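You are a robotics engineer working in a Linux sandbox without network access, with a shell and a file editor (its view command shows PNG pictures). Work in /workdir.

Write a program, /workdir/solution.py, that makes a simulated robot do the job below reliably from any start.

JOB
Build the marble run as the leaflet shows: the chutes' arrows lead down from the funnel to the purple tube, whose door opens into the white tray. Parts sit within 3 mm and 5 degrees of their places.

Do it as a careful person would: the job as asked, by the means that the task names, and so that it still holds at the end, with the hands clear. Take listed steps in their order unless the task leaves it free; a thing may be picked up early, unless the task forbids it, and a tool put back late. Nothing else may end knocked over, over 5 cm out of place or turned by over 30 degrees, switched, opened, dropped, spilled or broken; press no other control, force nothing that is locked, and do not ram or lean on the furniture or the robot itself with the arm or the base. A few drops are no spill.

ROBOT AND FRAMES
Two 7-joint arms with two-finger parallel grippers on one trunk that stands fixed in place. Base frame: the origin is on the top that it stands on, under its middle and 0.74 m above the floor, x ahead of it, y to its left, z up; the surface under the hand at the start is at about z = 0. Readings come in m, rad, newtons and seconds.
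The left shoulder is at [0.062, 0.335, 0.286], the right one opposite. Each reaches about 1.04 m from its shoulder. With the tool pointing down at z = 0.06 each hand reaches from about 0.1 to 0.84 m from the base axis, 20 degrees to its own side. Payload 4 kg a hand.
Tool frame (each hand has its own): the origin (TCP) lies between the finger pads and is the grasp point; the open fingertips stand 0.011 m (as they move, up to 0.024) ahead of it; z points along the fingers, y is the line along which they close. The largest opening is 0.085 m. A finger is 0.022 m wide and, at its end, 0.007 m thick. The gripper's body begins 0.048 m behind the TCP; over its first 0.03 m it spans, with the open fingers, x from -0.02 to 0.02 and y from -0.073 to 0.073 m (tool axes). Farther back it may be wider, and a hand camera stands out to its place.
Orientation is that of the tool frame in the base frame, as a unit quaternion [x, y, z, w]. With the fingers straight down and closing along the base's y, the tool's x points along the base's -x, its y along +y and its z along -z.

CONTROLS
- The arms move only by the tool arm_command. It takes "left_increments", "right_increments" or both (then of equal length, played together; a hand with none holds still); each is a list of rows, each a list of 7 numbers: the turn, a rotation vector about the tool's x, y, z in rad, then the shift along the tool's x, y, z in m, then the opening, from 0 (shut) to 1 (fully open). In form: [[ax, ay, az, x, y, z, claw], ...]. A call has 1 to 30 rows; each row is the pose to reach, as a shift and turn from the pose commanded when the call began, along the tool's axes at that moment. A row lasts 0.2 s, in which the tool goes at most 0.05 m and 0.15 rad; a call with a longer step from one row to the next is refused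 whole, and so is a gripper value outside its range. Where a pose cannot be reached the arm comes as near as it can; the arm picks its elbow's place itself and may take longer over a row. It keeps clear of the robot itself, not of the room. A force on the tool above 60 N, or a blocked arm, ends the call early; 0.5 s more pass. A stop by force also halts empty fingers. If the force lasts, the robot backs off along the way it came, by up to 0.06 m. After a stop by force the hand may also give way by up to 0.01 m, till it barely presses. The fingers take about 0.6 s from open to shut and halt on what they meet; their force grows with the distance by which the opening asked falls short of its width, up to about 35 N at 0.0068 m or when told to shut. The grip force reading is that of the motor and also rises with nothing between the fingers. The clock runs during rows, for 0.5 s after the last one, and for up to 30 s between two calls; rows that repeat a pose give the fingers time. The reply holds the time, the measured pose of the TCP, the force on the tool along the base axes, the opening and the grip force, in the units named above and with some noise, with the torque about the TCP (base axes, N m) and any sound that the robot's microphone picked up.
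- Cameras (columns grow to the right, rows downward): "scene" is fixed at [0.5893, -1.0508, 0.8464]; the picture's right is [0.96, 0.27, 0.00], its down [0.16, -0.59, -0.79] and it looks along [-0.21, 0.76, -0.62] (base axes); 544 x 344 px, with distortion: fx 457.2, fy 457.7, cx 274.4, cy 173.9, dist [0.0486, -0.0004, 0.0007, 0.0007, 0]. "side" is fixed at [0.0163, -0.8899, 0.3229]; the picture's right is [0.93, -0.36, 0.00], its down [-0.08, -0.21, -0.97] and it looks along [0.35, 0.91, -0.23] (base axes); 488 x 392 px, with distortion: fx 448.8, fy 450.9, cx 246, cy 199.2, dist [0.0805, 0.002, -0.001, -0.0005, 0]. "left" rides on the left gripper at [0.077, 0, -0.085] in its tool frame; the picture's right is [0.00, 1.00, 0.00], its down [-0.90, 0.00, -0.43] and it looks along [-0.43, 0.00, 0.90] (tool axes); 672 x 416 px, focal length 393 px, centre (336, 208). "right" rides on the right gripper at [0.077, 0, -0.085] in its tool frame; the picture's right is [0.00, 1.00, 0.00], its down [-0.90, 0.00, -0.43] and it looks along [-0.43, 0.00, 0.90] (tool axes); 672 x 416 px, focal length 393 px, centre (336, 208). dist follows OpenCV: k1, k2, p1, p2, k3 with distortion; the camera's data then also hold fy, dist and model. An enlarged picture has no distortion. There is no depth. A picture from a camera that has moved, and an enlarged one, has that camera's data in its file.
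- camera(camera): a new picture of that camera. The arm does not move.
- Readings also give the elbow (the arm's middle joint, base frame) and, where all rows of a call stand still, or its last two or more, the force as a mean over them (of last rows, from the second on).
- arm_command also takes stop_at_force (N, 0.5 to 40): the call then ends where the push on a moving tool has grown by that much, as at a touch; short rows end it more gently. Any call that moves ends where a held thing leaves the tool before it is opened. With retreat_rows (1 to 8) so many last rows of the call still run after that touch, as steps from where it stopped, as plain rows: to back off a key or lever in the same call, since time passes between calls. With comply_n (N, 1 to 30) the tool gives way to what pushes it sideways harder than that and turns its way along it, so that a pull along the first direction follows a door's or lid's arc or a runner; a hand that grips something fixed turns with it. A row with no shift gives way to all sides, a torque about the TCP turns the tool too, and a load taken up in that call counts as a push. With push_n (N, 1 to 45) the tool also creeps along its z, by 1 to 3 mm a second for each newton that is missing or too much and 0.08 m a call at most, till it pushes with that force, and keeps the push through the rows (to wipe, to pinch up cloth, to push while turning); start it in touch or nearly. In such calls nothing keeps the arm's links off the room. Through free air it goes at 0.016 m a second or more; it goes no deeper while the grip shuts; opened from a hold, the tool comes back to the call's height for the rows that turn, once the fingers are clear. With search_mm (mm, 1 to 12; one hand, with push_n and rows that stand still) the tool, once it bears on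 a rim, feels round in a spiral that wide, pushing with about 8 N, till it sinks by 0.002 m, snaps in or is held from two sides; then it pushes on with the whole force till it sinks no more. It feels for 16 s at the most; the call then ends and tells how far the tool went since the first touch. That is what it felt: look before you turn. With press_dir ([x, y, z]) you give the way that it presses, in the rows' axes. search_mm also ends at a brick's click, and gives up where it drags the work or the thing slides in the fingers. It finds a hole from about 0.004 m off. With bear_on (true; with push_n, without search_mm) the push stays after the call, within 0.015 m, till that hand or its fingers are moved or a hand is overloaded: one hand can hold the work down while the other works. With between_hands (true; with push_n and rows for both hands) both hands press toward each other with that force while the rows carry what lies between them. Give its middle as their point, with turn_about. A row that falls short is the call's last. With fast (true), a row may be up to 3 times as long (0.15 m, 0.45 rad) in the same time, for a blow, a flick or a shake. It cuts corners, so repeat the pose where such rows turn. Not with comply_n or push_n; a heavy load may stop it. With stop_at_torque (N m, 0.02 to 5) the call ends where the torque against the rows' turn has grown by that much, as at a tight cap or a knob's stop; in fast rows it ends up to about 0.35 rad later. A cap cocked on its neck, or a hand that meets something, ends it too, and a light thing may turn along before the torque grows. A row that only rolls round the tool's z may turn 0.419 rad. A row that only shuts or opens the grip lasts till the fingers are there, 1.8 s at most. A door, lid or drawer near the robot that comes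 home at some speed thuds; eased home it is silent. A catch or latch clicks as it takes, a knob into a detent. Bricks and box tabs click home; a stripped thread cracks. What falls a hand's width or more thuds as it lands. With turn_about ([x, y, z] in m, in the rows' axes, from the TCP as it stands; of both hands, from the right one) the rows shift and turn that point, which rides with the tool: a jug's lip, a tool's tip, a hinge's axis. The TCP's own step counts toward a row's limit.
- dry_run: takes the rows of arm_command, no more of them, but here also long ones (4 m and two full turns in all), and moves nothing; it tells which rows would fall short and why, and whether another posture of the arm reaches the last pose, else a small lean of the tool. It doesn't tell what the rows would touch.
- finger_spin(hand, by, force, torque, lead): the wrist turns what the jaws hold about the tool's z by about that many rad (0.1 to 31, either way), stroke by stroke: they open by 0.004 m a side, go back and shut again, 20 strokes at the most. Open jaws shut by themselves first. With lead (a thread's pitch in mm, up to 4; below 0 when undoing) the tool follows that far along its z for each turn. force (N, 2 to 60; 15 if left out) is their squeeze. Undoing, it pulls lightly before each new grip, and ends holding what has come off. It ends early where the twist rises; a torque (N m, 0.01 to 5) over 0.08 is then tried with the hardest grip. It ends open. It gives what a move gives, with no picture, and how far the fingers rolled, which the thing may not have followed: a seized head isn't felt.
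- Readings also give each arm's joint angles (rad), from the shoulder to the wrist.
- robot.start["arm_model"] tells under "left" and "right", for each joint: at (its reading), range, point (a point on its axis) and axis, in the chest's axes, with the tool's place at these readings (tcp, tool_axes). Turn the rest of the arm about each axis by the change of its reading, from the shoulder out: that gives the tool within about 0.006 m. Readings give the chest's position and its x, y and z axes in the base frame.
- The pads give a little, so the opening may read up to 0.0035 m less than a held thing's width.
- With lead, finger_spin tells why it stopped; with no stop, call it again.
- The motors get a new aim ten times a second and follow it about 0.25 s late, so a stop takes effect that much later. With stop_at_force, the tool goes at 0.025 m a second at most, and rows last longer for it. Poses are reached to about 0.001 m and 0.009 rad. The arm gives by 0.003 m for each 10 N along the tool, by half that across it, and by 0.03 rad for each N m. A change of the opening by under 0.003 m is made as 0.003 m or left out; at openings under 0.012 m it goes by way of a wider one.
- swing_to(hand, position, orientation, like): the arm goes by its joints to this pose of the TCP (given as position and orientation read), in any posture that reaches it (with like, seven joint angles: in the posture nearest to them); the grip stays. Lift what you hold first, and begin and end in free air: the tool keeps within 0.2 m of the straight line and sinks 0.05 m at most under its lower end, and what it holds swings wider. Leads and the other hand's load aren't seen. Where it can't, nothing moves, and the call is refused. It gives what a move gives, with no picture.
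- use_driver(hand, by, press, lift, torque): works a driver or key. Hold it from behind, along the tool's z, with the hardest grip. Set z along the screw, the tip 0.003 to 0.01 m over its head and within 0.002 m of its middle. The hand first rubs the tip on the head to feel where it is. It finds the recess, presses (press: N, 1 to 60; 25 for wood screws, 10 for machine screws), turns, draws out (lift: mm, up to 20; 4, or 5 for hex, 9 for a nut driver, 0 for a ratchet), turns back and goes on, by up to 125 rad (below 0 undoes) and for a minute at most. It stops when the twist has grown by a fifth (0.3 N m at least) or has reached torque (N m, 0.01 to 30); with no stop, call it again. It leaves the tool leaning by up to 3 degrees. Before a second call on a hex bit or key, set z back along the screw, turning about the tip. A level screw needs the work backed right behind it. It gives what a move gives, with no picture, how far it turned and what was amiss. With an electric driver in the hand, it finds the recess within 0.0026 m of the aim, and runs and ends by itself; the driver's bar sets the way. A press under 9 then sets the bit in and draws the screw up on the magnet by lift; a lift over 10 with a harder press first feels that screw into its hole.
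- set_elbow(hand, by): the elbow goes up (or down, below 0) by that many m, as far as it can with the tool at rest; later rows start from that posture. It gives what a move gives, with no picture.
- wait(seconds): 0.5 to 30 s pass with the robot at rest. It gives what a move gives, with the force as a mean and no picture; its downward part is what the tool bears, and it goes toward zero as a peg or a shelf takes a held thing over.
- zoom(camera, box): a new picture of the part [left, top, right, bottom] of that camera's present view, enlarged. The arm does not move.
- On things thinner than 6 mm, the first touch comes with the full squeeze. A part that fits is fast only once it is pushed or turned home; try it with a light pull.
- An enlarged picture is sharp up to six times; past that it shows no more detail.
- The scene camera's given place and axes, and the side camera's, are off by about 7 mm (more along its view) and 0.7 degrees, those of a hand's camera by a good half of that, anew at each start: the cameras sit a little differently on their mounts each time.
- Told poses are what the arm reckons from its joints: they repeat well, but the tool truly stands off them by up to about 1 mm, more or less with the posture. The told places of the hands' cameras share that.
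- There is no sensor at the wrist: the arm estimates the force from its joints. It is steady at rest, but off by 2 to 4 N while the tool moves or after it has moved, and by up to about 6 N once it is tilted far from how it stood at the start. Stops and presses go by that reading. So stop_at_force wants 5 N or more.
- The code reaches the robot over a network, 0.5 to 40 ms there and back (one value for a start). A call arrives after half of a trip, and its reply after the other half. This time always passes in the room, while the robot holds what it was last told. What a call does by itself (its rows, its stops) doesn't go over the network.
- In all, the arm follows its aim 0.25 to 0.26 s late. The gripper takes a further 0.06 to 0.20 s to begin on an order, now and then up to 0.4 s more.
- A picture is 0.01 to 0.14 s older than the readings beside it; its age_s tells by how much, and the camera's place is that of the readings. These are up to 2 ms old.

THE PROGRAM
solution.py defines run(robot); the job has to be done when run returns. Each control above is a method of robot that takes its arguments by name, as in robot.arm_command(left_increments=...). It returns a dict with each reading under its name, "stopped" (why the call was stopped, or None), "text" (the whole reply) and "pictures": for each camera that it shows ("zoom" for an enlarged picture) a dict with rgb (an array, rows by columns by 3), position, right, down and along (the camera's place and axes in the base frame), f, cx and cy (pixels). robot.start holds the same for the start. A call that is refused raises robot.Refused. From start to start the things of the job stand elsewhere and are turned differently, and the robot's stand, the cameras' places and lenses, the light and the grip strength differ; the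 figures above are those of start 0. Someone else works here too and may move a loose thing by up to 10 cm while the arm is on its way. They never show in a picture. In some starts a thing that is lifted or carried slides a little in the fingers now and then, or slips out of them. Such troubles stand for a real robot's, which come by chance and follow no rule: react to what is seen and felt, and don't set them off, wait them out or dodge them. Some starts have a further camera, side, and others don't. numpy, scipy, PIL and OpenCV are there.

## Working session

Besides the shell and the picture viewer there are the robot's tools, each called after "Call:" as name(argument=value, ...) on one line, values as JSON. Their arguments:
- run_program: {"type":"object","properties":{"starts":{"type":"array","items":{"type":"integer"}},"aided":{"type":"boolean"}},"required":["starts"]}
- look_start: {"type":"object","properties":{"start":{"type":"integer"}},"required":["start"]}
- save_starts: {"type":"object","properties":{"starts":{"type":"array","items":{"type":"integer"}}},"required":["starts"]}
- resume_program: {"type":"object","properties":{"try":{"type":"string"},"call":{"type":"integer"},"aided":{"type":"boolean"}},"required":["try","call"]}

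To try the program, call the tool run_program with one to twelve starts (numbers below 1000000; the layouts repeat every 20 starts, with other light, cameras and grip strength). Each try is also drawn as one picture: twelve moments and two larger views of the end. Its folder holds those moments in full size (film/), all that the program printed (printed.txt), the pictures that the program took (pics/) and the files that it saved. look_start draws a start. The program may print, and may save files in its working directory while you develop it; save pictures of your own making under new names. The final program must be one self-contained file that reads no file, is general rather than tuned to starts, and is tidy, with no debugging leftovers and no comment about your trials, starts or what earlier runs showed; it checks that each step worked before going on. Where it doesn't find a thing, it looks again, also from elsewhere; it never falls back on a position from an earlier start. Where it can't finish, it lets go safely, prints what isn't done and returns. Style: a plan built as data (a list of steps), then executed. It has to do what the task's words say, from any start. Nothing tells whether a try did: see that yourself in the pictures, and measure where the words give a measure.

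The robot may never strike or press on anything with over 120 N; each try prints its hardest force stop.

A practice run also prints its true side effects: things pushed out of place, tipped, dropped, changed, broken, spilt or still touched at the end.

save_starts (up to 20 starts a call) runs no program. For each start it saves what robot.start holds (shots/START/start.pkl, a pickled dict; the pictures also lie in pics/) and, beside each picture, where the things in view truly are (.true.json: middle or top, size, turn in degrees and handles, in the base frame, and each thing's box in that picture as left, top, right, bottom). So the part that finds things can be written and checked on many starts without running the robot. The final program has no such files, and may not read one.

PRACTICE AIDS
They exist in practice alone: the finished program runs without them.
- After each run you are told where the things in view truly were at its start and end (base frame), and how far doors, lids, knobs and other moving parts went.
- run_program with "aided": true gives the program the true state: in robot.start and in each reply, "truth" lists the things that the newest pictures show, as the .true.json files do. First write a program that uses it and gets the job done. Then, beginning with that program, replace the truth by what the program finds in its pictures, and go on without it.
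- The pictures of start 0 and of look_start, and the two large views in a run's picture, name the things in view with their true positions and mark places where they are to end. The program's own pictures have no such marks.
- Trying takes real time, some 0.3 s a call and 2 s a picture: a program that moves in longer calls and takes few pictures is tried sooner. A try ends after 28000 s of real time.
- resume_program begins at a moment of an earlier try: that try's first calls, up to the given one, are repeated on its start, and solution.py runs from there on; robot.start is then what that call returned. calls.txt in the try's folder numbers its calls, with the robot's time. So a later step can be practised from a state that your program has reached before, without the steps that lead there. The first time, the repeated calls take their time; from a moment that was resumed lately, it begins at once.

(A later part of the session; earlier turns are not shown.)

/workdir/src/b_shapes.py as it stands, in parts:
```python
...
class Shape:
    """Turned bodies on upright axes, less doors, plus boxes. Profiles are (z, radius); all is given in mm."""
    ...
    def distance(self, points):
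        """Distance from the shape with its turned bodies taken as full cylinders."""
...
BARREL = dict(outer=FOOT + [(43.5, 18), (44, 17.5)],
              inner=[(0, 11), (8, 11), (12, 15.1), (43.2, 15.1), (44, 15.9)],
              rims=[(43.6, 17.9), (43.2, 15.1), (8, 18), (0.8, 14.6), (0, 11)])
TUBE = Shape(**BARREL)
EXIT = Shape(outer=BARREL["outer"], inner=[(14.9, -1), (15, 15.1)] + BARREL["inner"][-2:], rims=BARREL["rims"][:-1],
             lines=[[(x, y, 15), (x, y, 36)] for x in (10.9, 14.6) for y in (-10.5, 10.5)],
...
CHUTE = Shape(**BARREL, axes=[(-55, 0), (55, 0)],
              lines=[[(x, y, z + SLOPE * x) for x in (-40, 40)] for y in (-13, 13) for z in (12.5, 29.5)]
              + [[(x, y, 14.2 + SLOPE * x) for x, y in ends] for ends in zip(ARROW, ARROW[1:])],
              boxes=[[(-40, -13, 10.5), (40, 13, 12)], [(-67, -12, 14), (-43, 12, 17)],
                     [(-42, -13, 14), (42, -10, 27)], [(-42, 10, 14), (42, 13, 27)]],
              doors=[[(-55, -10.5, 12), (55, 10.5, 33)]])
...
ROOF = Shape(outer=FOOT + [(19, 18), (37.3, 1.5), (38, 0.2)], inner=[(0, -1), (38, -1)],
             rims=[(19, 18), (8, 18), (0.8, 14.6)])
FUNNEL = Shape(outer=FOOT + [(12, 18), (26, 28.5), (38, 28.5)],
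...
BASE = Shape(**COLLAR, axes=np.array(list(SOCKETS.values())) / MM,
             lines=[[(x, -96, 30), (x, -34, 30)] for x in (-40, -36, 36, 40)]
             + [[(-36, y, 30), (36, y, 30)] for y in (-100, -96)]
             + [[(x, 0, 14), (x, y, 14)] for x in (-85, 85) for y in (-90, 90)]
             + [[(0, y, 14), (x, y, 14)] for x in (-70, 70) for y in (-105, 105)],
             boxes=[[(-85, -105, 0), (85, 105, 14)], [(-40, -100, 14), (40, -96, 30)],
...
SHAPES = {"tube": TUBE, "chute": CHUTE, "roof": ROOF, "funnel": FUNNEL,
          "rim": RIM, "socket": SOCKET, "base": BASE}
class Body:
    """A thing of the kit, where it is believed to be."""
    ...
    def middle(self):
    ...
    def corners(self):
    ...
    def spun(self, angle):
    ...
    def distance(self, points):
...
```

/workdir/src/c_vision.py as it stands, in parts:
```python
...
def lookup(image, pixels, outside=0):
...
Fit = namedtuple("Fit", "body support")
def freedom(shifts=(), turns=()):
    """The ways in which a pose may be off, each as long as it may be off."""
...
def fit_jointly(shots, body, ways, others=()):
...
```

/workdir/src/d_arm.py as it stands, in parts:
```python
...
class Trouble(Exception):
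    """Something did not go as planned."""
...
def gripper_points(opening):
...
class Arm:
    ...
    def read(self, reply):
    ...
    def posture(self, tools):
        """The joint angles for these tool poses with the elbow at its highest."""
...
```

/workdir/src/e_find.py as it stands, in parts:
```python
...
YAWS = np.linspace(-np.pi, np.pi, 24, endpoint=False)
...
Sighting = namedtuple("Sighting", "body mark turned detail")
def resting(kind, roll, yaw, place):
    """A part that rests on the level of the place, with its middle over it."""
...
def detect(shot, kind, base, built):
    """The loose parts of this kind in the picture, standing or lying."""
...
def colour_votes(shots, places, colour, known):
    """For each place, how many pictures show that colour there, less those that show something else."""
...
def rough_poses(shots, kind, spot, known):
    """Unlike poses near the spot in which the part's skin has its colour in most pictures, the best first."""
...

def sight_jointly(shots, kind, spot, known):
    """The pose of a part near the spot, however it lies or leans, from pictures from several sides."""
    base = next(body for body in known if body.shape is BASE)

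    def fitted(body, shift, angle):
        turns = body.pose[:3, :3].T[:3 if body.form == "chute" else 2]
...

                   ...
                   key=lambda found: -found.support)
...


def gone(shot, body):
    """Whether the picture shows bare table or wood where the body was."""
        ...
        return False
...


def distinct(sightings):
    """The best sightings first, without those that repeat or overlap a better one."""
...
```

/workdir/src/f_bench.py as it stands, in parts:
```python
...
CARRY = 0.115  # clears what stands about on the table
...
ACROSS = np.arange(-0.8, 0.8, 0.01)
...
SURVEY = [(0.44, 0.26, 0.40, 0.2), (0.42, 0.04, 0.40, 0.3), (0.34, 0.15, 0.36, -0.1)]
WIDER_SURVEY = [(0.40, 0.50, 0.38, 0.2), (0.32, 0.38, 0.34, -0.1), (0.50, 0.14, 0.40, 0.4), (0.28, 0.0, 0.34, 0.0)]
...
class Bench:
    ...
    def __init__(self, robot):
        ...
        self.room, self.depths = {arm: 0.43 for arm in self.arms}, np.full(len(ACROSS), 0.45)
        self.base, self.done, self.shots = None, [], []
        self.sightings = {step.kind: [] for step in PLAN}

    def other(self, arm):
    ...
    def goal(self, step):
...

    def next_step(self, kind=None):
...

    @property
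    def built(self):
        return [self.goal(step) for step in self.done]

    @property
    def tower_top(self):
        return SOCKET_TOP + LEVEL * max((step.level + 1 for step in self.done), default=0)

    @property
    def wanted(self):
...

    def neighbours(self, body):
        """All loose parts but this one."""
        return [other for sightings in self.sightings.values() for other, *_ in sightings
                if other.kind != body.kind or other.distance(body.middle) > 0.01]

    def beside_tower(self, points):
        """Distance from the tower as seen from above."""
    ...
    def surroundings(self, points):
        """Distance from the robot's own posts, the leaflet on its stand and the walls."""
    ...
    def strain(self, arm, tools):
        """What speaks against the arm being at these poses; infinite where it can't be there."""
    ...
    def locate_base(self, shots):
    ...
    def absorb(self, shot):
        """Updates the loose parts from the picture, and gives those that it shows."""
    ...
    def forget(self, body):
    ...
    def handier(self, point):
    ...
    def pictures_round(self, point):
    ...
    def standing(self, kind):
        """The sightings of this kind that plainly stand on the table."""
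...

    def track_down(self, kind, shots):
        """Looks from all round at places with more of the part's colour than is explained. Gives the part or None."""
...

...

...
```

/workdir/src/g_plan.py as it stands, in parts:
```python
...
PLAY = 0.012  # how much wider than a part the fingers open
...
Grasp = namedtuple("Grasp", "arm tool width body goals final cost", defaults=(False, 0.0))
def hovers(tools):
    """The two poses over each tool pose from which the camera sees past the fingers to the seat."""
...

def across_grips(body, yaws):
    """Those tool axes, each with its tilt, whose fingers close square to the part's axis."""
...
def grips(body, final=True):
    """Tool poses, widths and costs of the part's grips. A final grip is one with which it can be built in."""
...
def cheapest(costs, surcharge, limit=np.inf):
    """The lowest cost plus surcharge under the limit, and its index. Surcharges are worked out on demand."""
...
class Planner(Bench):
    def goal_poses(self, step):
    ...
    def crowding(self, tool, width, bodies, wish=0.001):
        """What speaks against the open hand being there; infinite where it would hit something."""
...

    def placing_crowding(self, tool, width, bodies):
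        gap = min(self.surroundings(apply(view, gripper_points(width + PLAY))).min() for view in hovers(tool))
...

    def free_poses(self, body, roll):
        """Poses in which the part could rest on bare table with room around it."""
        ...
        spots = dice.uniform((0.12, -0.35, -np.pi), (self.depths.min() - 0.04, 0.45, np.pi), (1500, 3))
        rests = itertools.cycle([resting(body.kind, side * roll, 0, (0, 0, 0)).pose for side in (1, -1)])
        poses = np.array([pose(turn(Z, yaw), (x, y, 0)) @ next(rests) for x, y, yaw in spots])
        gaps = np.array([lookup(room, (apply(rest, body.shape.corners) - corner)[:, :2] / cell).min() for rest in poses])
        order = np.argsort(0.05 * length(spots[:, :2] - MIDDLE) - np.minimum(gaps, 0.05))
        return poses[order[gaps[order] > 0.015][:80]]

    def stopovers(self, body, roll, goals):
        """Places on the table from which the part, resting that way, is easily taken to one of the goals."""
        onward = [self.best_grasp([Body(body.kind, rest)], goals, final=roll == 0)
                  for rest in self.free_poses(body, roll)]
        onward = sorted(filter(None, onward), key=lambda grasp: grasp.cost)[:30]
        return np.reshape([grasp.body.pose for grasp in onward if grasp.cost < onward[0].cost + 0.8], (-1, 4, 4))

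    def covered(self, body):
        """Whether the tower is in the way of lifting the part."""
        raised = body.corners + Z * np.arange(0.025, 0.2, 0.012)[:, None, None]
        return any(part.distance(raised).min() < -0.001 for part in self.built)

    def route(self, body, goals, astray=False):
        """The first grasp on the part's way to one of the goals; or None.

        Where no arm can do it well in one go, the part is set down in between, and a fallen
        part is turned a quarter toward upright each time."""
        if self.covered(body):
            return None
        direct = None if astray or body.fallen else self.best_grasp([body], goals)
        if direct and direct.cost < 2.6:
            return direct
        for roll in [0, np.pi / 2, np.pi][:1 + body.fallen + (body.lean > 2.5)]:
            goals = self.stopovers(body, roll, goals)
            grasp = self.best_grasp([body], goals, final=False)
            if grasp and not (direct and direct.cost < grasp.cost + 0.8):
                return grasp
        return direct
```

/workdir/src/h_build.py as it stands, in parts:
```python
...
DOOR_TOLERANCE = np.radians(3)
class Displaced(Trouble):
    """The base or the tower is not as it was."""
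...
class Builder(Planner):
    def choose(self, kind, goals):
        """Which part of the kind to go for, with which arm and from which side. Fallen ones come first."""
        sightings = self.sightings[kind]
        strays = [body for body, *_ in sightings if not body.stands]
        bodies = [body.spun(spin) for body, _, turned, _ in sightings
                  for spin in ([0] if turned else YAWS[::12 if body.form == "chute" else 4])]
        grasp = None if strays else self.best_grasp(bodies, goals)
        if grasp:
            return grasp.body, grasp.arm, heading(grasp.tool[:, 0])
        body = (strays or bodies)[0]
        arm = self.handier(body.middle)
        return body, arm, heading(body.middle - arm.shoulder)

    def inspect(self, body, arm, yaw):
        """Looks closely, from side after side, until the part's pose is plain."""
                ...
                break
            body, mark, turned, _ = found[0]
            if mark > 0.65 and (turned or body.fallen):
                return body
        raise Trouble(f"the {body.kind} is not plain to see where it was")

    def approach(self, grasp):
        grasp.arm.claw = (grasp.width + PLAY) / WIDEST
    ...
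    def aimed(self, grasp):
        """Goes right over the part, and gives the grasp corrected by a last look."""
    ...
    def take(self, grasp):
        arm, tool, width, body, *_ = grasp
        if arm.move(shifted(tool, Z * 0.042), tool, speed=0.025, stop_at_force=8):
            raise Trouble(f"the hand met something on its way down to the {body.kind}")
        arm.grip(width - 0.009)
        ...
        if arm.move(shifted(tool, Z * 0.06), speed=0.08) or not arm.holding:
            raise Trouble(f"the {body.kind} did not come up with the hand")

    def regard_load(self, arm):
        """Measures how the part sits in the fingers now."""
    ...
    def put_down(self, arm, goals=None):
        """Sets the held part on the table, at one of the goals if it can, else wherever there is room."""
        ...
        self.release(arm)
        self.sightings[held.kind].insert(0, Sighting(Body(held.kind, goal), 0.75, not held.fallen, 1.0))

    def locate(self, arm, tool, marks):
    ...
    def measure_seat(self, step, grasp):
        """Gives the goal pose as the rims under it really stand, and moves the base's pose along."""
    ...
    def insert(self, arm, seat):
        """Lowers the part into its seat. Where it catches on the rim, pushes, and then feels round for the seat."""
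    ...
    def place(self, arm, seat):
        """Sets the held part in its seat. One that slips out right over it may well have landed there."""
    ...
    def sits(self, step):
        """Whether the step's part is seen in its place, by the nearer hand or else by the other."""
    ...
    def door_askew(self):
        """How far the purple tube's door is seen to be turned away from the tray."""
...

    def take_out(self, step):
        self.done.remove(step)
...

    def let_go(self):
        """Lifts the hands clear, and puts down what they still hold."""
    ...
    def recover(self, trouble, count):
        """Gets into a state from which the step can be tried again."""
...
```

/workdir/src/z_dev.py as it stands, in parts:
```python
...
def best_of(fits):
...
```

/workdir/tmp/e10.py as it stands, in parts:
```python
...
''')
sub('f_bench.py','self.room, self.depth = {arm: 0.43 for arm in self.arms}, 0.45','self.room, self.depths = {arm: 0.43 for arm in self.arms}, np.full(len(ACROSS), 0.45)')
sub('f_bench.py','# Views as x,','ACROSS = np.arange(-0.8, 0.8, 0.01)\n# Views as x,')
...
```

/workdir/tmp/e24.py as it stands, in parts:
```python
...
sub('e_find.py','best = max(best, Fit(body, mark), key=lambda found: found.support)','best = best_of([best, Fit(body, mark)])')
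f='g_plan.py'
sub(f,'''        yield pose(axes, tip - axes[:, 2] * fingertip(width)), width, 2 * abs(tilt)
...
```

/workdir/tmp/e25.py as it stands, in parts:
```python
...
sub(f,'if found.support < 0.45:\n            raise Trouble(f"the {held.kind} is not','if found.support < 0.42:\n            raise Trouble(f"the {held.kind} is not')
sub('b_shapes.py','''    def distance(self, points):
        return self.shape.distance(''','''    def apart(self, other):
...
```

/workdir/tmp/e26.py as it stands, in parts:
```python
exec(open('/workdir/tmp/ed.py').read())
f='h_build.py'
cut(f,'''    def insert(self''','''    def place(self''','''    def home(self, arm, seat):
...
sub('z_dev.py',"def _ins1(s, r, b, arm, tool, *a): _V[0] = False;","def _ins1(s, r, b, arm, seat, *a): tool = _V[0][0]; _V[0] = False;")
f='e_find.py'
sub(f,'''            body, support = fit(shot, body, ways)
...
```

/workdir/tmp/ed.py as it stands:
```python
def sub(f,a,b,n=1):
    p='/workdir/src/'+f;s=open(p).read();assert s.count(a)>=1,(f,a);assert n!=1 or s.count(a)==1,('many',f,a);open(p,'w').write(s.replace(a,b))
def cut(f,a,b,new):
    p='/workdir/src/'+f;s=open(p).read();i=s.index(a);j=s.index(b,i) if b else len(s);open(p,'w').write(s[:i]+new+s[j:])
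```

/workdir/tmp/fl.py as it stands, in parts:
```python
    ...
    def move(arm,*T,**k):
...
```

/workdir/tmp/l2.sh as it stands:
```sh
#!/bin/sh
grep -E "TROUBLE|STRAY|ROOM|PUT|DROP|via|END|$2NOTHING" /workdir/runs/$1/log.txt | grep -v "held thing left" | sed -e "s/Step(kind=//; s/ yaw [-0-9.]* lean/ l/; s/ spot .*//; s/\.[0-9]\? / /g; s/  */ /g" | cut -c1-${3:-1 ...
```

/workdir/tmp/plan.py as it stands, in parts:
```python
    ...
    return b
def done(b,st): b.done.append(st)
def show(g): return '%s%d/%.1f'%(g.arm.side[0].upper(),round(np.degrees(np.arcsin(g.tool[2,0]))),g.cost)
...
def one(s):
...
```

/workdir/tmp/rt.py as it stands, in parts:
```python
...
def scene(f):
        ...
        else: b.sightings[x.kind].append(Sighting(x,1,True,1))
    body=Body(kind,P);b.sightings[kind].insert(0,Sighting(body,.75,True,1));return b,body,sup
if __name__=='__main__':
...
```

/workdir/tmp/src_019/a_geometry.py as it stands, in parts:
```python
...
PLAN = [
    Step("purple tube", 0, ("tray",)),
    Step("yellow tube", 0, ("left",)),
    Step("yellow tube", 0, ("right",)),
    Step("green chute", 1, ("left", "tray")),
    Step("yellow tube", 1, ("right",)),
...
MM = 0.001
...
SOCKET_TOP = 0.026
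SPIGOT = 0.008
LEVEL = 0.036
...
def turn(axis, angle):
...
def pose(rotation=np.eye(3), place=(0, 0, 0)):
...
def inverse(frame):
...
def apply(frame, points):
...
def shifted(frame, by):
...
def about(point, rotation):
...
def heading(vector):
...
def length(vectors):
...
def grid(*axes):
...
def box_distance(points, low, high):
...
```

```bash
cd /workdir && grep -H STRAY runs/02[01]*/log.txt | sed -e 's/runs\///; s/\/log.txt//; s/  */ /g' | awk '{print}' | grep -E " 0\.[0-7][0-9] spot| -[0-9]\.[0-9]+ spot" | cut -c1-150; grep -h STRAY runs/02[01]*/log.txt | wc -l; sh tmp/l2.sh 021_start120 "=====|SOUND|SITS.*False|BASE|" 130 | head -90
```

```text
021_start120:[461 863] STRAY yellow tube [398.9 -25. 41.4] yaw 28.7 lean 93.4 0.23 spot [392.34 -36.91 31.62]
021_start120:[510 978] STRAY purple tube [334. 196.7 31.2] yaw -36.8 lean 152.4 0.45 spot [325.24 199.52 20.86]
021_start120:[544 1049] STRAY purple tube [331.1 195.2 25. ] yaw -112.8 lean 38.6 0.46 spot [325.91 197.73 20.27]
021_start120:[577 1126] STRAY purple tube [334.3 196.4 30.9] yaw 5.7 lean 151.4 0.45 spot [325.45 199.55 22.09]
021_start123:[396 671] STRAY red chute [204.1 276.4 14.9] yaw 67.8 lean 90.6 0.48 spot [207.85 284.77 21.54]
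021_start123:[408 707] STRAY red chute [204.4 276.5 17.5] yaw 68.0 lean 89.5 0.70 spot [187.44 230.77 20.05]
021_start123:[559 1009] STRAY red chute [454.3 54.6 166.7] yaw -105.3 lean 83.9 0.73 spot [455.51 52.2 159.73]
021_start125:[1082 2320] STRAY green chute [357.7 124.4 31. ] yaw 176.3 lean 89.9 0.75 spot [363.37 125.35 28.47]
021_start125:[1211 2607] STRAY green chute [306.8 180.7 76.5] yaw 27.2 lean 129.7 0.36 spot [334.41 194.07 70.54]
021_start125:[1566 3357] STRAY purple tube [196.6 41.4 17.7] yaw -73.5 lean 93.5 0.54 spot [196.19 41.43 19.43]
021_start128:[505 928] STRAY blue chute [350.4 189. 17.7] yaw -2.6 lean 90.1 0.75 spot [341.38 189.38 20. ]
021_start130:[416 729] STRAY red chute [326.5 236.2 17.3] yaw 138.9 lean 90.5 0.73 spot [332.97 232.5 21.13]
021_start130:[478 855] STRAY red chute [220.9 -8.2 17.4] yaw -83.4 lean 89.7 0.73 spot [222.32 -5.65 20.03]
021_start130:[539 982] STRAY red chute [ 448.3 -112. 72.8] yaw 27.7 lean 104.0 0.26 spot [ 452.74 -150.81 22.35]
021_start130:[555 1030] STRAY red chute [ 481.7 -208.2 63.5] yaw 49.5 lean 93.1 0.22 spot [ 501. -187.33 23. ]
021_start130:[585 1111] STRAY red chute [ 460. -157. 17.7] yaw 143.4 lean 90.3 0.78 spot [ 449.32 -147.63 21.9 ]
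021_start130:[712 1395] STRAY pink roof [379.7 71. 221.7] yaw 127.9 lean 2.9 0.50 spot [380.59 69.41 209.76]
021_start130:[737 1447] STRAY pink roof [384. 69.2 217.9] yaw 163.8 lean 61.3 0.51 spot [380. 69.38 210.5 ]
41
[17 30] BASE True wooden base [351 -10 13 ] l 0.0
[50 88] ===== 'purple tube', level=0, columns=('tray',))
[77 156] ===== 'yellow tube', level=0, columns=('left',))
[101 192] ===== 'yellow tube', level=0, columns=('right',))
[118 214] DROP yellow tube [0.4188, -0.0746, 0.0688]
[125 224] ===== 'green chute', level=1, columns=('left', 'tray'))
[129 232] TROUBLE advance the seat of the green chute is not where it was
[145 252] BASE True wooden base [352 -11 13 ] l 0.0
[145 252] ===== 'green chute', level=1, columns=('left', 'tray'))
[150 263] TROUBLE advance the seat of the green chute is not where it was
[166 283] BASE True wooden base [352 -10 13 ] l 0.0
[171 293] SITS purple tube False
[171 293] TROUBLE recover the purple tube does not sit in its place
[173 296] ===== 'purple tube', level=0, columns=('tray',))
[200 353] STRAY purple tube [372 -35 33.5] l 90 0.83
[205 370] pick right cost 7.46 yaw -46 tilt -36 via w 36 tip [-0 0 30.]
[217 392] PUT purple tube [ 346 -188 22 ] l 0 tilt 54
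[217 392] ===== 'purple tube', level=0, columns=('tray',))
[233 415] DROP purple tube [0.35, -0.0976, 0.1538]
[236 422] ===== 'purple tube', level=0, columns=('tray',))
[261 474] STRAY purple tube [ 309 -256 17.1] l 90 0.83
[268 494] pick left cost 4.19 yaw -17 tilt 45 via w 36 tip [ 6 4 20.]
[278 512] PUT purple tube [ 274 -188 22 ] l 0 tilt -45
[278 512] ===== 'purple tube', level=0, columns=('tray',))
[321 586] ===== 'green chute', level=1, columns=('left', 'tray'))
[325 595] TROUBLE advance the seat of the green chute is not where it was
[341 614] BASE True wooden base [352 -10 13 ] l 0.0
[347 626] SITS yellow tube False
[347 626] TROUBLE recover the yellow tube does not sit in its place
[349 629] ===== 'yellow tube', level=0, columns=('left',))
[377 690] STRAY yellow tube [320 95 18.1] l 89 0.88
[382 710] pick right cost 10.94 yaw 173 tilt -36 via w 36 tip [ 1 -2 32.]
[393 730] PUT yellow tube [168 -51 22 ] l 0 tilt 54
[393 730] ===== 'yellow tube', level=0, columns=('left',))
[401 742] TROUBLE advance the yellow tube is no longer where it was
[403 745] ===== 'yellow tube', level=0, columns=('left',))
[422 785] DROP yellow tube [0.4276, 0.0361, 0.0992]
[430 802] SITS yellow tube False
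[430 802] TROUBLE advance the yellow tube does not sit in its place
[432 805] ===== 'yellow tube', level=0, columns=('left',))
[461 863] STRAY yellow tube [398 -25 41.4] l 93 0.23
[477 894] STRAY yellow tube [410 -19 34.1] l 89 0.81
[477 894] ROOM yellow tube [410 -19 34.1] l 89.7
[481 917] TROUBLE make_room the purple tube is no longer where it was
[483 920] ===== 'purple tube', level=0, columns=('tray',))
[510 978] STRAY purple tube [334 196 31.2] l 152 0.45
[544 1049] STRAY purple tube [331 195 25 ] l 38 0.46
[577 1126] STRAY purple tube [334 196 30.9] l 151 0.45
[580 1137] ROOM purple tube [326 198 18 ] l 90.0
[582 1150] pick left cost 1.30 yaw 14 tilt 0 via w 36 tip [55 0 33.]
[592 1169] PUT green chute [386 323 22 ] l 0 tilt 0
[592 1169] ROOM purple tube [326 198 18 ] l 90.0
[592 1169] TROUBLE make_room no hand can take the purple tube where it is
[594 1180] ===== 'purple tube', level=0, columns=('tray',))
[597 1185] ROOM purple tube [326 198 18 ] l 90.0
[597 1185] TROUBLE make_room no hand can take the purple tube where it is
[599 1197] ===== 'purple tube', level=0, columns=('tray',))
[601 1198] ROOM purple tube [326 198 18 ] l 90.0
[601 1198] TROUBLE make_room no hand can take the purple tube where it is
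[603 1211] ===== 'purple tube', level=0, columns=('tray',))
[605 1212] ROOM purple tube [326 198 18 ] l 90.0
[605 1212] TROUBLE make_room no hand can take the purple tube where it is
[607 1224] ===== 'purple tube', level=0, columns=('tray',))
[609 1225] ROOM purple tube [326 198 18 ] l 90.0
[609 1225] TROUBLE make_room no hand can take the purple tube where it is
[611 1237] ===== 'purple tube', level=0, columns=('tray',))
[613 1238] ROOM purple tube [326 198 18 ] l 90.0
[613 1238] TROUBLE make_room no hand can take the purple tube where it is
[615 1251] ===== 'purple tube', level=0, columns=('tray',))
[617 1252] ROOM purple tube [326 198 18 ] l 90.0
[617 1252] TROUBLE make_room no hand can take the purple tube where it is
[619 1264] ===== 'purple tube', level=0, columns=('tray',))
[621 1265] ROOM purple tube [326 198 18 ] l 90.0
[621 1265] TROUBLE make_room no hand can take the purple tube where it is
[623 1277] ===== 'purple tube', level=0, columns=('tray',))
[625 1278] ROOM purple tube [326 198 18 ] l 90.0
[625 1278] TROUBLE make_room no hand can take the purple tube where it is
[627 1291] ===== 'purple tube', level=0, columns=('tray',))
[629 1292] ROOM purple tube [326 198 18 ] l 90.0
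[629 1292] TROUBLE make_room no hand can take the purple tube where it is
[631 1304] ===== 'purple tube', level=0, columns=('tray',))
[633 1305] ROOM purple tube [326 198 18 ] l 90.0
[633 1305] TROUBLE make_room no hand can take the purple tube where it is
[639 1322] END real 1307 cpu 386 pics 197
```

```bash
cd /workdir && cp -r src tmp/src_021 && cat > tmp/e1.py <<'E'
from ed import *
# shapes
sub('b_shapes.py','''EXIT = Shape(outer=BARREL["outer"], inner=[(14.9, -1), (15, 15.1)] + BARREL["inner"][-2:], rims=BARREL["rims"][:-1],''',
 '''EXIT = Shape(outer=BARREL["outer"], inner=[(14.9, -1), (15, 15.1)] + BARREL["inner"][-2:], rims=BARREL["rims"],''')
sub('b_shapes.py','rims=[(19, 18), (8, 18), (0.8, 14.6)])','rims=[(19, 18), (8, 18), (0.8, 14.6), (0, 11)])')
sub('b_shapes.py','''    @property
    def round(self):''','''    @property
    def ends(self):
        """The foot and the top of each upright axis."""
        return apply(self.pose, np.vstack([self.shape.axes, self.shape.axes + Z * self.shape.height]))

    @property
    def round(self):''')
# finder
cut('e_find.py','def sight_jointly','def gone','''def sight_jointly(shots, kind, spot, known, guesses=()):
    """The pose of a part near the spot, however it lies or leans, from pictures from several sides."""
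    base, shape = next(body for body in known if body.shape is BASE), SHAPES[kind.split()[1]]

    def fitted(body, shift, angle):
        turns = body.pose[:3, :3].T[:3 if shape is CHUTE else 2]
        body, support = fit_jointly(shots, body, freedom(np.eye(3) * shift, turns * angle), known)
        over_plate = box_distance(apply(inverse(base.pose), body.corners), *BASE.boxes[0])
        return Fit(body, support + 30 * min(0, min(over_plate.min(), body.corners[:, 2].min()) + 0.002))

    at_rest = [body for shot in shots for body, *_ in detect(shot, kind, base, known)
               if length(body.middle - spot) < 2 * shape.reach]
    rough = sorted((fitted(body, 0.006, 0.25) for body in [*guesses, *at_rest, *rough_poses(shots, kind, spot, known)]),
                   key=lambda found: -found.support)
    flips = [about(shape.middle + Z * up, turn(axis, np.pi)) for up in (0, SPIGOT / 2) for axis in (X, Y, Z)]
    bodies = [body for body, _ in rough[:5]] + [Body(kind, rough[0].body.pose @ flip) for flip in flips]
    body, support = best_of(rough[:1] + [fitted(body, 0.003, 0.12) for body in bodies])
    return Fit(body if shape is CHUTE else body.spun(heading(body.pose[2]) - np.pi / 2), support)


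''')
# planner
sub('g_plan.py','''def across_grips''','''def overhead(tools, final):
    """The poses that the hand takes over these, to build a part in or else just to set it down."""
    return hovers(tools) if final else [shifted(tools, Z * CARRY)]


def across_grips''')
cut('g_plan.py','    def placing_crowding','    def free_poses','''    def placing_crowding(self, tool, width, bodies, final):
        points = gripper_points(width + PLAY)
        gap = min(self.surroundings(apply(above, points)).min() for above in overhead(tool, final))
        return self.crowding(tool, width, bodies, 0.001 if final else 0.01) if gap > 0.008 else np.inf

    def placing_strain(self, arm, tools, start, final=True):
        roll = np.abs(arm.posture(tools)[..., 6] - arm.posture(start)[..., None, 6])
        lean = np.arccos(np.clip(-tools[..., 2, 2], -1, 1))
        costs = self.strain(arm, np.array([tools, *overhead(tools, final)])).max(0) + 0.08 * roll + 0.5 * lean
        return np.where((lean < 1.1) & (np.abs(tools[..., 2, 1]) < 0.25), costs, np.inf)

    def best_goal(self, grasp):
        """The best of the grasp's goals; or None."""
        arm, tool, width, body, goals, final, _ = grasp
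        tools, others = goals @ inverse(body.pose) @ tool, self.neighbours(body)
        _, index = cheapest(self.placing_strain(arm, tools, tool, final),
                            lambda index: self.placing_crowding(tools[index], width, others, final))
        return None if index is None else goals[index]

    def arms_grasp(self, arm, body, others, goals, final, limit):
        tools, widths, costs = grips(body, final)
        costs += self.strain(arm, np.array([tools, shifted(tools, Z * CARRY)])).max(0)
        costs += 0.08 * np.abs(arm.posture(tools)[:, 6] - arm.joints[6]) + length(body.middle - arm.pose[:3, 3])
        for change in (inverse(tool) @ tools for tool in self.failed_grips):
            costs += 2 * (length(change[:, :3, 3]) < 0.02) * (change[:, 1, 1] * change[:, 2, 2]) ** 8
        tools, widths, costs = (column[costs < limit] for column in (tools, widths, costs))

        def surcharge(index):
            taking = self.crowding(tools[index], widths[index], others, 0.015)
            setting, _ = cheapest(strains[index] - strains[index].min() + taking,
                                  lambda goal: self.placing_crowding(placing[index, goal], widths[index], others, final))
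            return setting

        placing = goals @ (inverse(body.pose) @ tools)[:, None]
        strains = self.placing_strain(arm, placing, tools, final)
        cost, index = cheapest(costs + strains.min(1, initial=np.inf), surcharge, limit)
        return None if index is None else Grasp(arm, tools[index], widths[index], body, goals, final, cost)

    def best_grasp(self, bodies, goals, final=True, origin=None):
        """The best way to take one of the bodies so that the same arm can set it at one of the goals; or None.

        If the bodies are places that a part has yet to be brought to, the origin is that part."""
        best = None
        for body, arm in itertools.product(bodies, self.arms):
            others = self.neighbours(origin or body)
            best = self.arms_grasp(arm, body, others, goals, final, best.cost if best else np.inf) or best
        return best

''')
sub('g_plan.py','''        rests = itertools.cycle([resting(body.kind, side * roll, 0, (0, 0, 0)).pose for side in (1, -1)])
''','''        sides = (1, -1) if body.form == "chute" else (1,)
        rests = itertools.cycle([resting(body.kind, side * roll, 0, (0, 0, 0)).pose for side in sides])
''')
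sub('g_plan.py','''        gaps = np.array([lookup(room, (apply(rest, body.shape.corners) - corner)[:, :2] / cell).min() for rest in poses])
''','''        outlines = np.array([apply(rest, body.shape.corners) for rest in poses])
        gaps = lookup(room, (outlines - corner)[..., :2] / cell).min(1)
''')
cut('g_plan.py','    def stopovers',None,'''    def stopovers(self, body, roll, goals):
        """Places on the table from which the part, resting that way, is most easily taken to one of the goals."""
        rests = self.free_poses(body, roll)
        onward = [self.best_grasp([Body(body.kind, rest)], goals, roll == 0, body) for rest in rests]
        costs = np.array([grasp.cost if grasp else np.inf for grasp in onward])
        order = np.argsort(costs, kind="stable")[:30]
        return rests[order[costs[order] <= costs.min(initial=np.inf) + 0.8]]

    def covered(self, body):
        """Whether another part is in the way of lifting this one."""
        raised = body.corners + Z * np.arange(0.025, 0.2, 0.012)[:, None, None]
        return any(part.distance(raised).min() < -0.001 for part in self.built + self.neighbours(body))

    def route(self, body, goals):
        """The first grasp on the part's way to one of the goals; or None.

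        Where no arm can do it well in one go, the part is set down in between, and a fallen
        part is turned a quarter toward upright each time."""
        best = self.best_grasp([body], goals) if body.stands else None
        for stops, roll in enumerate([0, np.pi / 2, np.pi][:1 + body.fallen + (body.lean > 2.5)]):
            if best and best.cost < 2.6 + 2.5 * stops:
                break
            goals = self.stopovers(body, roll, goals)
            spins = YAWS[::3] if body.fallen and body.form != "chute" and roll == 0 else [0]
            rests = np.vstack([goals @ pose(turn(Z, spin)) for spin in spins])
            grasp = self.best_grasp([body], rests, final=False)
            if grasp and not (best and best.cost < grasp.cost + 0.8 + 2 * stops):
                best = grasp
        return best


''')
sub('f_bench.py','''        self.base, self.done, self.shots = None, [], []
''','''        self.base, self.shots, self.failed_grips = None, [], []
        self.done, self.rounds = [], Counter()
''')
sub('f_bench.py','''    def tower_top(self):
        return SOCKET_TOP + LEVEL * max((step.level + 1 for step in self.done), default=0)
''','''    def tops(self):
        """The steps whose parts carry nothing yet."""
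        return [step for step in self.done
                if not any(other.level > step.level and set(other.columns) & set(step.columns) for other in self.done)]

    @property
    def loose(self):
        return [sighting.body for sightings in self.sightings.values() for sighting in sightings]
''')
sub('f_bench.py','self.done, self.rounds = [], Counter()','self.done, self.rounds, self.tower_top = [], Counter(), SOCKET_TOP')
sub('f_bench.py','''        return [other for sightings in self.sightings.values() for other, *_ in sightings
                if other.kind != body.kind or other.distance(body.middle) > 0.01]
''','''        return [other for other in self.loose if other.kind != body.kind or other.distance(body.middle) > 0.01]
''')
cut('f_bench.py','    def track_down',None,'''    def note(self, body):
        """Remembers a loose part whose arrow or door has yet to be looked at."""
        self.sightings[body.kind].insert(0, Sighting(body, 0.75, body.round, 1.0))

    def track_down(self, kind, shots, known):
        """Looks from all round at places with more of the part's colour than is explained. Gives the part or None."""
        places = grid(np.arange(0, 0.7, 0.01), ACROSS, np.arange(0.008, self.tower_top + 0.06, 0.01))
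        likely = (self.surroundings(places) > -0.02) & ((places[..., 2] < 0.05) | (self.beside_tower(places) < 0.04))

        def votes(shots):
            return likely * ndimage.gaussian_filter(colour_votes(shots, places, kind.split()[0], known), 0.8)

        for _ in range(3):
            if votes(shots).max() < 0.5:
                break
            spot = places.reshape(-1, 3)[votes(shots).argmax()]
            close = [shot for _, shot in self.pictures_round(spot)]
            shots = shots + close
            near = votes(shots) * (length(places - spot) < 2 * SHAPES[kind.split()[1]].reach)
            body, support = sight_jointly(close, kind, places[near >= 0.6 * near.max()].mean(0), known)
            if support > 0.5:
                return body
            likely &= length(places - spot) > 0.03
        return None

    def account_for(self, kind):
        """Looks about, farther and farther, if a loose part of this kind is missing."""
        if len(self.sightings[kind]) >= self.wanted[kind]:
            return
        strays = [sighting for sighting in self.sightings[kind] if not sighting.body.stands]
        shots, tower = [], apply(self.base.pose, BASE.axes.mean(0) + Z * self.tower_top)
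        for pictures in (self.pictures(SURVEY), self.pictures_round(tower), self.pictures(WIDER_SURVEY)):
            for _, shot in pictures:
                shots.append(shot)
                self.absorb(shot)
                if len(self.standing(kind)) >= self.wanted[kind]:
                    return
            sure = distinct(self.standing(kind) + strays)
            others = [body for body in self.loose if body.kind != kind] + [sighting.body for sighting in sure]
            body = self.track_down(kind, shots, [self.base, *self.built, *others])
            if body:
                self.sightings[kind] = sure
                self.note(body)
                return

    def examine(self, body):
        """Looks from all round at a part that may lie or lean in any way, and gives it as it is now."""
        shots = [shot for _, shot in self.pictures_round(body.middle)]
        for shot in shots[::2]:
            self.absorb(shot)
        self.forget(body)
        known = [self.base, *self.built, *self.neighbours(body)]
        seen, support = sight_jointly(shots, body.kind, body.middle, known, [body])
        if support < 0.5:
            raise Trouble(f"the {body.kind} is not plain to see where it lay")
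        self.note(seen)
        return seen


''')
E
cd tmp && python3 e1.py && cd .. && python3 tmp/rt.py "021_start12[05]/stray_*"
```

```text
Traceback (most recent call last):
  File "/workdir/tmp/rt.py", line 17, in <module>
    t=time.time();goals=b.goal_poses(b.next_step(body.kind));g=b.route(body,goals,True)
                                                               ~~~~~~~^^^^^^^^^^^^^^^^^
TypeError: Planner.route() takes 3 positional arguments but 4 were given
```

```bash
cd /workdir && cat > tmp/e2.py <<'E'
from ed import *
sub('g_plan.py','''        best = self.best_grasp([body], goals) if body.stands else None
''','''        if not body.stands and self.covered(body):
            return None
        best = self.best_grasp([body], goals) if body.stands else None
''')
E
cd tmp && python3 e2.py && cd .. && sed -i 's/g=b.route(body,goals,True)/g=b.route(body,goals)/; s/    body=Body(kind,P);/    body=Body(kind,P);body=body if body.form=="chute" else body.spun(heading(P[2])-np.pi\/2);/' tmp/rt.py && sed -i 's/^def done(b,st): b.done.append(st)/def done(b,st): b.done.append(st);b.tower_top=max(b.tower_top,SOCKET_TOP+LEVEL*(st.level+1))/' tmp/plan.py && python3 tmp/rt.py "021_start1*/stray_*"
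```

```text
021_start120/stray_200.pkl purple tube [372. -36.  34.] l90 covered False R-36/4.9 to lean 0 1s
021_start120/stray_261.pkl purple tube [ 309. -256.   17.] l91 covered False L45/3.6 to lean 0 1s
021_start120/stray_377.pkl yellow tube [321.  95.  18.] l90 covered False L0/4.2 to lean 90 8s
021_start120/stray_477.pkl yellow tube [410. -19.  34.] l90 covered False L0/1.3 to lean 90 7s
021_start121/stray_290.pkl yellow tube [ 388. -136.   37.] l1 covered False L0/1.0 to lean 0 3s
021_start121/stray_393.pkl yellow tube [ 342. -322.   17.] l90 covered False R45/4.2 to lean 0 3s
021_start123/stray_408.pkl red chute [204. 277.  17.] l89 covered False L-12/2.5 to lean 90 3s
021_start123/stray_499.pkl red chute [417. 101. 192.] l0 covered False L0/0.5 to lean 0 1s
021_start123/stray_559.pkl red chute [454.  55. 167.] l84 covered False R-24/3.5 to lean 0 1s
021_start125/stray_253.pkl blue chute [370. 214. 109.] l4 covered False L0/1.5 to lean 0 1s
021_start125/stray_321.pkl yellow tube [359. 198.  40.] l1 covered False L0/0.9 to lean 0 3s
021_start125/stray_379.pkl yellow tube [374.   4.  18.] l90 covered False R0/4.1 to lean 90 7s
021_start125/stray_541.pkl blue chute [370. 215. 109.] l4 covered False L0/1.5 to lean 0 1s
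021_start125/stray_609.pkl yellow tube [359. 198.  40.] l1 covered False L0/0.9 to lean 0 3s
021_start125/stray_666.pkl yellow tube [447.  29.  18.] l90 covered False L-12/1.7 to lean 90 6s
021_start125/stray_822.pkl yellow tube [ 431. -232.   18.] l91 covered False L-45/13.2 to lean 90 8s
021_start125/stray_905.pkl blue chute [374. 206. 109.] l4 covered False L0/1.5 to lean 0 1s
021_start125/stray_943.pkl yellow tube [424.   5.  18.] l90 covered False L0/0.8 to lean 90 7s
021_start125/stray_1031.pkl blue chute [374. 206. 109.] l4 covered False L0/1.5 to lean 0 1s
021_start125/stray_1082.pkl green chute [358. 124.  31.] l90 covered False L0/2.9 to lean 90 2s
021_start125/stray_1224.pkl green chute [308. 179.  79.] l64 covered False L12/2.8 to lean 0 1s
021_start125/stray_1391.pkl purple tube [228.  18.  18.] l90 covered False R0/3.8 to lean 90 6s
021_start125/stray_1478.pkl purple tube [347. 162.  34.] l91 covered False R0/3.4 to lean 90 7s
021_start125/stray_1566.pkl purple tube [197.  41.  18.] l93 covered False R0/5.0 to lean 90 7s
021_start128/stray_105.pkl purple tube [ 242. -119.   17.] l91 covered False L0/2.4 to lean 90 6s
021_start128/stray_175.pkl purple tube [366.   9.  34.] l91 covered False L45/4.1 to lean 0 1s
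021_start128/stray_343.pkl yellow tube [268. -40.  48.] l0 covered False R0/0.6 to lean 0 3s
021_start128/stray_505.pkl blue chute [350. 189.  18.] l90 covered False L12/2.3 to lean 90 3s
021_start130/stray_416.pkl red chute [326. 236.  17.] l91 covered False L-36/3.5 to lean 0 1s
021_start130/stray_478.pkl red chute [221.  -8.  17.] l90 covered False L-36/3.6 to lean 0 1s
021_start130/stray_585.pkl red chute [ 460. -157.   18.] l90 covered False R36/4.8 to lean 0 1s
021_start130/stray_737.pkl pink roof [384.  69. 218.] l61 covered False L0/1.8 to lean 0 3s
```

```bash
cd /workdir && cat > tmp/e3.py <<'E'
from ed import *
sub('g_plan.py','''        """Places on the table from which the part, resting that way, is most easily taken to one of the goals."""
''','''        """Places on the table from which the part, resting that way, is best taken to a goal, and what that costs."""
''')
sub('g_plan.py','''        order = np.argsort(costs, kind="stable")[:30]
        return rests[order[costs[order] <= costs.min(initial=np.inf) + 0.8]]
''','''        order, lowest = np.argsort(costs, kind="stable")[:30], costs.min(initial=np.inf)
        return rests[order[costs[order] <= lowest + 0.8]], lowest
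''')
sub('g_plan.py','''        for stops, roll in enumerate([0, np.pi / 2, np.pi][:1 + body.fallen + (body.lean > 2.5)]):
            if best and best.cost < 2.6 + 2.5 * stops:
                break
            goals = self.stopovers(body, roll, goals)
''','''        for roll in [0, np.pi / 2, np.pi][:1 + body.fallen + (body.lean > 2.5)]:
            if best and best.cost < (4.5 if roll else 2.6):
                break
            goals, onward = self.stopovers(body, roll, goals)
''')
sub('g_plan.py','best.cost < grasp.cost + 0.8 + 2 * stops):','best.cost < grasp.cost + onward + 0.4):')
sub('h_build.py','''        """Which part of the kind to go for, with which arm and from which side. Fallen ones come first."""
        sightings = self.sightings[kind]
        strays = [body for body, *_ in sightings if not body.stands]
        bodies = [body.spun(spin) for body, _, turned, _ in sightings
                  for spin in ([0] if turned else YAWS[::12 if body.form == "chute" else 4])]
        grasp = None if strays else self.best_grasp(bodies, goals)
        if grasp:
            return grasp.body, grasp.arm, heading(grasp.tool[:, 0])
        body = (strays or bodies)[0]
        arm = self.handier(body.middle)
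        return body, arm, heading(body.middle - arm.shoulder)
''','''        """Which part of the kind to go for, with which arm and from which side."""
        bodies = [body.spun(spin) for body, _, turned, _ in self.sightings[kind]
                  for spin in ([0] if turned else YAWS[::12 if body.form == "chute" else 4])]
        if not bodies:
            raise Trouble(f"no {kind} is to be seen")
        grasp = self.best_grasp(bodies, goals)
        if grasp:
            return grasp.body, grasp.arm, heading(grasp.tool[:, 0])
        arm = self.handier(bodies[0].middle)
        return bodies[0], arm, heading(bodies[0].middle - arm.shoulder)
''')
sub('h_build.py','''            body, mark, turned, _ = found[0]
            if mark > 0.65 and (turned or body.fallen):
                return body
''','''            body, mark, turned, _ = found[0]
            if not body.stands:
                return self.examine(body)
            if mark > 0.65 and turned:
                return body
''')
sub('h_build.py','''        arm, tool, width, body, *_ = grasp
        if arm.move(shifted(tool, Z * 0.042)''','''        arm, tool, width, body, *_ = grasp
        self.failed_grips.append(tool)
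        if arm.move(shifted(tool, Z * 0.042)''')
sub('h_build.py','''            raise Trouble(f"the {body.kind} did not come up with the hand")
''','''            raise Trouble(f"the {body.kind} did not come up with the hand")
        self.failed_grips.pop()
''')
sub('h_build.py','''        self.sightings[held.kind].insert(0, Sighting(Body(held.kind, goal), 0.75, not held.fallen, 1.0))
''','''        self.note(Body(held.kind, goal), turned=not held.fallen)
''')
sub('f_bench.py','''    def note(self, body):
        """Remembers a loose part whose arrow or door has yet to be looked at."""
        self.sightings[body.kind].insert(0, Sighting(body, 0.75, body.round, 1.0))
''','''    def note(self, body, turned=False):
        self.sightings[body.kind].insert(0, Sighting(body, 0.75, turned or body.round, 1.0))
''')
cut('h_build.py','    def take_out','    def let_go','''    def set_aside(self, body):
        """Moves a part, as it stands or lies, to a free place on the table. Tells whether a hand could."""
        rests = self.free_poses(body, np.pi / 2 * round(body.lean / (np.pi / 2)))
        grasp = None if self.covered(body) else self.best_grasp([body], rests, final=False)
        if grasp:
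            self.done = [step for step in self.done if not self.goal(step).coincides(body)]
            self.take(self.aimed(grasp))
            self.put_down(grasp.arm, rests)
        return grasp is not None

    def confirm(self, step):
        """Checks a built part. Its step is to be done again if it doesn't sit or has turned the door."""
        if not self.sits(step):
            self.done.remove(step)
        elif "tray" in step.columns and step.level < 2 and self.door_askew() > DOOR_TOLERANCE:
            for old in [old for old in self.done if "tray" in old.columns][::-1]:
                self.set_aside(self.goal(old))
        return step in self.done

    def review(self):
        """Checks the parts on top; what is wrong further down shows in them too."""
        return all([self.confirm(step) for step in self.tops])

    def make_room(self, body):
        """Moves the nearest loose part away from the body, or else takes a part off the tower."""
        def gap(other):
            return other.distance(np.maximum(body.corners, (-1, -1, other.middle[2]))).min()

        others = sorted((other for other in self.neighbours(body) if gap(other) < 0.02), key=gap)
        if self.by_tower(body):
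            others += sorted(map(self.goal, self.tops), key=gap)
        if not any(self.set_aside(other) for other in others):
            raise Trouble(f"no hand can take the {body.kind} where it is")

    def by_tower(self, body):
        return self.beside_tower(body.corners).min() < 0.05

    def next_part(self, step):
        """The part to move next. Those that have gone astray come first, from the top down."""
        for kind in dict.fromkeys(begun.kind for begun in self.rounds):
            self.account_for(kind)
        strays = [body for body in self.loose if not body.stands and (body.kind == step.kind or self.by_tower(body))]
        if strays:
            return self.examine(max(strays, key=lambda body: body.middle[2]))
        return self.inspect(*self.choose(step.kind, self.goal_poses(step)))

    def build_in(self, step, grasp):
        seat = self.measure_seat(step, grasp)
        self.take(self.aimed(grasp))
        self.place(grasp.arm, seat)
        self.done.append(step)
        self.tower_top = max(self.tower_top, SOCKET_TOP + LEVEL * (step.level + 1))
        if not (self.confirm(step) if len(self.done) < len(PLAN) else self.review()):
            raise Displaced("a part does not sit as it should")

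    def advance(self, step):
        """Builds the step's part in, or does the next thing that has to be done before."""
        body = self.next_part(step)
        own = self.next_step(body.kind)
        if self.goal(own).coincides(body):
            self.forget(body)
            self.done.append(own)
            return
        grasp = self.route(body, self.goal_poses(own), direct=own == step and self.turn_known(body))
        if grasp is None:
            self.make_room(body)
        elif grasp.final:
            self.build_in(step, grasp)
        else:
            self.take(self.aimed(grasp))
            self.put_down(grasp.arm, grasp.goals)

''')
E
echo
```

```text
(no output)
```

```bash
cd /workdir && python3 - <<'E'
s=open('tmp/e3.py').read()
i=s.index("    def next_part(self, step):");j=s.index("    def build_in(self")
s=s[:i]+'''    def hand_on(self, body, grasp):
        """Brings the part to where it can be taken better, or first makes room if there is no grasp."""
        if grasp is None:
            self.make_room(body)
        else:
            self.take(self.aimed(grasp))
            self.put_down(grasp.arm, grasp.goals)

    def rescue(self, body):
        """Deals with a part that does not stand on the table. It may turn out to sit in its place."""
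        body = self.examine(body)
        seated = [step for step in PLAN if step not in self.done and self.goal(step).coincides(body)]
        if seated:
            self.forget(body)
            self.done += seated
        else:
            self.hand_on(body, self.route(body, self.goal_poses(self.next_step(body.kind)), astray=True))

'''+s[j:]
i=s.index("        body = self.next_part(step)")
s=s[:i]+'''        for kind in dict.fromkeys(begun.kind for begun in self.rounds):
            self.account_for(kind)
        strays = [body for body in self.loose if not body.stands and (body.kind == step.kind or self.by_tower(body))]
        if strays:
            self.rescue(max(strays, key=lambda body: body.middle[2]))
            return
        goals = self.goal_poses(step)
        body = self.inspect(*self.choose(step.kind, goals))
        grasp = self.route(body, goals)
        if grasp and grasp.final:
            self.build_in(step, grasp)
        else:
            self.hand_on(body, grasp)

\'\'\')
sub('g_plan.py','def route(self, body, goals):','def route(self, body, goals, astray=False):')
sub('g_plan.py','if not body.stands and self.covered(body):','if astray and self.covered(body):')
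sub('g_plan.py','best = self.best_grasp([body], goals) if body.stands else None','best = None if astray else self.best_grasp([body], goals)')
sub('b_shapes.py',\'\'\'    def distance(self, points):
        return self.shape\'\'\',\'\'\'    def coincides(self, other):
        return self.kind == other.kind and length(self.ends - other.ends).max() < 2.5 * MM

    def distance(self, points):
        return self.shape\'\'\')
cut('h_build.py','    def recover','    def prepare',\'\'\'    def recover(self, trouble):
        """Gets into a state from which the step can be tried again."""
        dropped = any(arm.load and not arm.holding and self.by_tower(arm.carried) for arm in self.arms)
        self.let_go()
        if isinstance(trouble, Displaced) and not self.locate_base([shot for _, shot in self.pictures(SURVEY)]):
            raise Displaced("the base is not to be seen")
        if dropped or isinstance(trouble, Displaced):
            self.review()

\'\'\')
sub('h_build.py','rounds, pending = Counter(), None','pending = None')
sub('h_build.py','            rounds[step] += 1\\n            if rounds[step]','            self.rounds[step] += 1\\n            if self.rounds[step]')
sub('h_build.py','self.recover(trouble, rounds[step])','self.recover(trouble)')
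'''
s=s.replace('''            if not body.stands:
                return self.examine(body)
            if mark > 0.65 and turned:
                return body
''','''            if mark > 0.65 and not body.stands:
                raise Trouble(f"the {body.kind} does not stand on the table")
            if mark > 0.65 and turned:
                return body
        else:
            self.set_aside(body)
''')
s=s.replace('''            self.take(self.aimed(grasp))
            self.put_down(grasp.arm, rests)
''','''            self.hand_on(body, grasp)
''')
open('tmp/e3.py','w').write(s)
E
cd tmp && python3 e3.py && cd .. && sed -n '/def set_aside/,/def prepare/p' src/h_build.py
```

```text
    def set_aside(self, body):
        """Moves a part, as it stands or lies, to a free place on the table. Tells whether a hand could."""
        rests = self.free_poses(body, np.pi / 2 * round(body.lean / (np.pi / 2)))
        grasp = None if self.covered(body) else self.best_grasp([body], rests, final=False)
        if grasp:
            self.done = [step for step in self.done if not self.goal(step).coincides(body)]
            self.hand_on(body, grasp)
        return grasp is not None

    def confirm(self, step):
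        """Checks a built part. Its step is to be done again if it doesn't sit or has turned the door."""
        if not self.sits(step):
            self.done.remove(step)
        elif "tray" in step.columns and step.level < 2 and self.door_askew() > DOOR_TOLERANCE:
            for old in [old for old in self.done if "tray" in old.columns][::-1]:
                self.set_aside(self.goal(old))
        return step in self.done

    def review(self):
        """Checks the parts on top; what is wrong further down shows in them too."""
        return all([self.confirm(step) for step in self.tops])

    def make_room(self, body):
        """Moves the nearest loose part away from the body, or else takes a part off the tower."""
        def gap(other):
            return other.distance(np.maximum(body.corners, (-1, -1, other.middle[2]))).min()

        others = sorted((other for other in self.neighbours(body) if gap(other) < 0.02), key=gap)
        if self.by_tower(body):
            others += sorted(map(self.goal, self.tops), key=gap)
        if not any(self.set_aside(other) for other in others):
            raise Trouble(f"no hand can take the {body.kind} where it is")

    def by_tower(self, body):
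        return self.beside_tower(body.corners).min() < 0.05

    def hand_on(self, body, grasp):
        """Brings the part to where it can be taken better, or first makes room if there is no grasp."""
        if grasp is None:
            self.make_room(body)
        else:
            self.take(self.aimed(grasp))
            self.put_down(grasp.arm, grasp.goals)

    def rescue(self, body):
        """Deals with a part that does not stand on the table. It may turn out to sit in its place."""
        body = self.examine(body)
        seated = [step for step in PLAN if step not in self.done and self.goal(step).coincides(body)]
        if seated:
            self.forget(body)
            self.done += seated
        else:
            self.hand_on(body, self.route(body, self.goal_poses(self.next_step(body.kind)), astray=True))

    def build_in(self, step, grasp):
        seat = self.measure_seat(step, grasp)
        self.take(self.aimed(grasp))
        self.place(grasp.arm, seat)
        self.done.append(step)
        self.tower_top = max(self.tower_top, SOCKET_TOP + LEVEL * (step.level + 1))
        if not (self.confirm(step) if len(self.done) < len(PLAN) else self.review()):
            raise Displaced("a part does not sit as it should")

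    def advance(self, step):
        """Builds the step's part in, or does the next thing that has to be done before."""
        for kind in dict.fromkeys(begun.kind for begun in self.rounds):
            self.account_for(kind)
        strays = [body for body in self.loose if not body.stands and (body.kind == step.kind or self.by_tower(body))]
        if strays:
            self.rescue(max(strays, key=lambda body: body.middle[2]))
            return
        goals = self.goal_poses(step)
        body = self.inspect(*self.choose(step.kind, goals))
        grasp = self.route(body, goals)
        if grasp and grasp.final:
            self.build_in(step, grasp)
        else:
            self.hand_on(body, grasp)

    def let_go(self):
        """Lifts the hands clear, and puts down what they still hold."""
        for arm in self.arms:
            if arm.holding:
                arm.move(shifted(arm.pose, Z * 0.03), speed=0.08)
            if arm.holding:
                self.put_down(arm)
            elif arm.load or arm.pose[2, 3] < 0.35:
                self.release(arm)

    def recover(self, trouble):
        """Gets into a state from which the step can be tried again."""
        dropped = any(arm.load and not arm.holding and self.by_tower(arm.carried) for arm in self.arms)
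        self.let_go()
        if isinstance(trouble, Displaced) and not self.locate_base([shot for _, shot in self.pictures(SURVEY)]):
            raise Displaced("the base is not to be seen")
        if dropped or isinstance(trouble, Displaced):
            self.review()

    def prepare(self):
```

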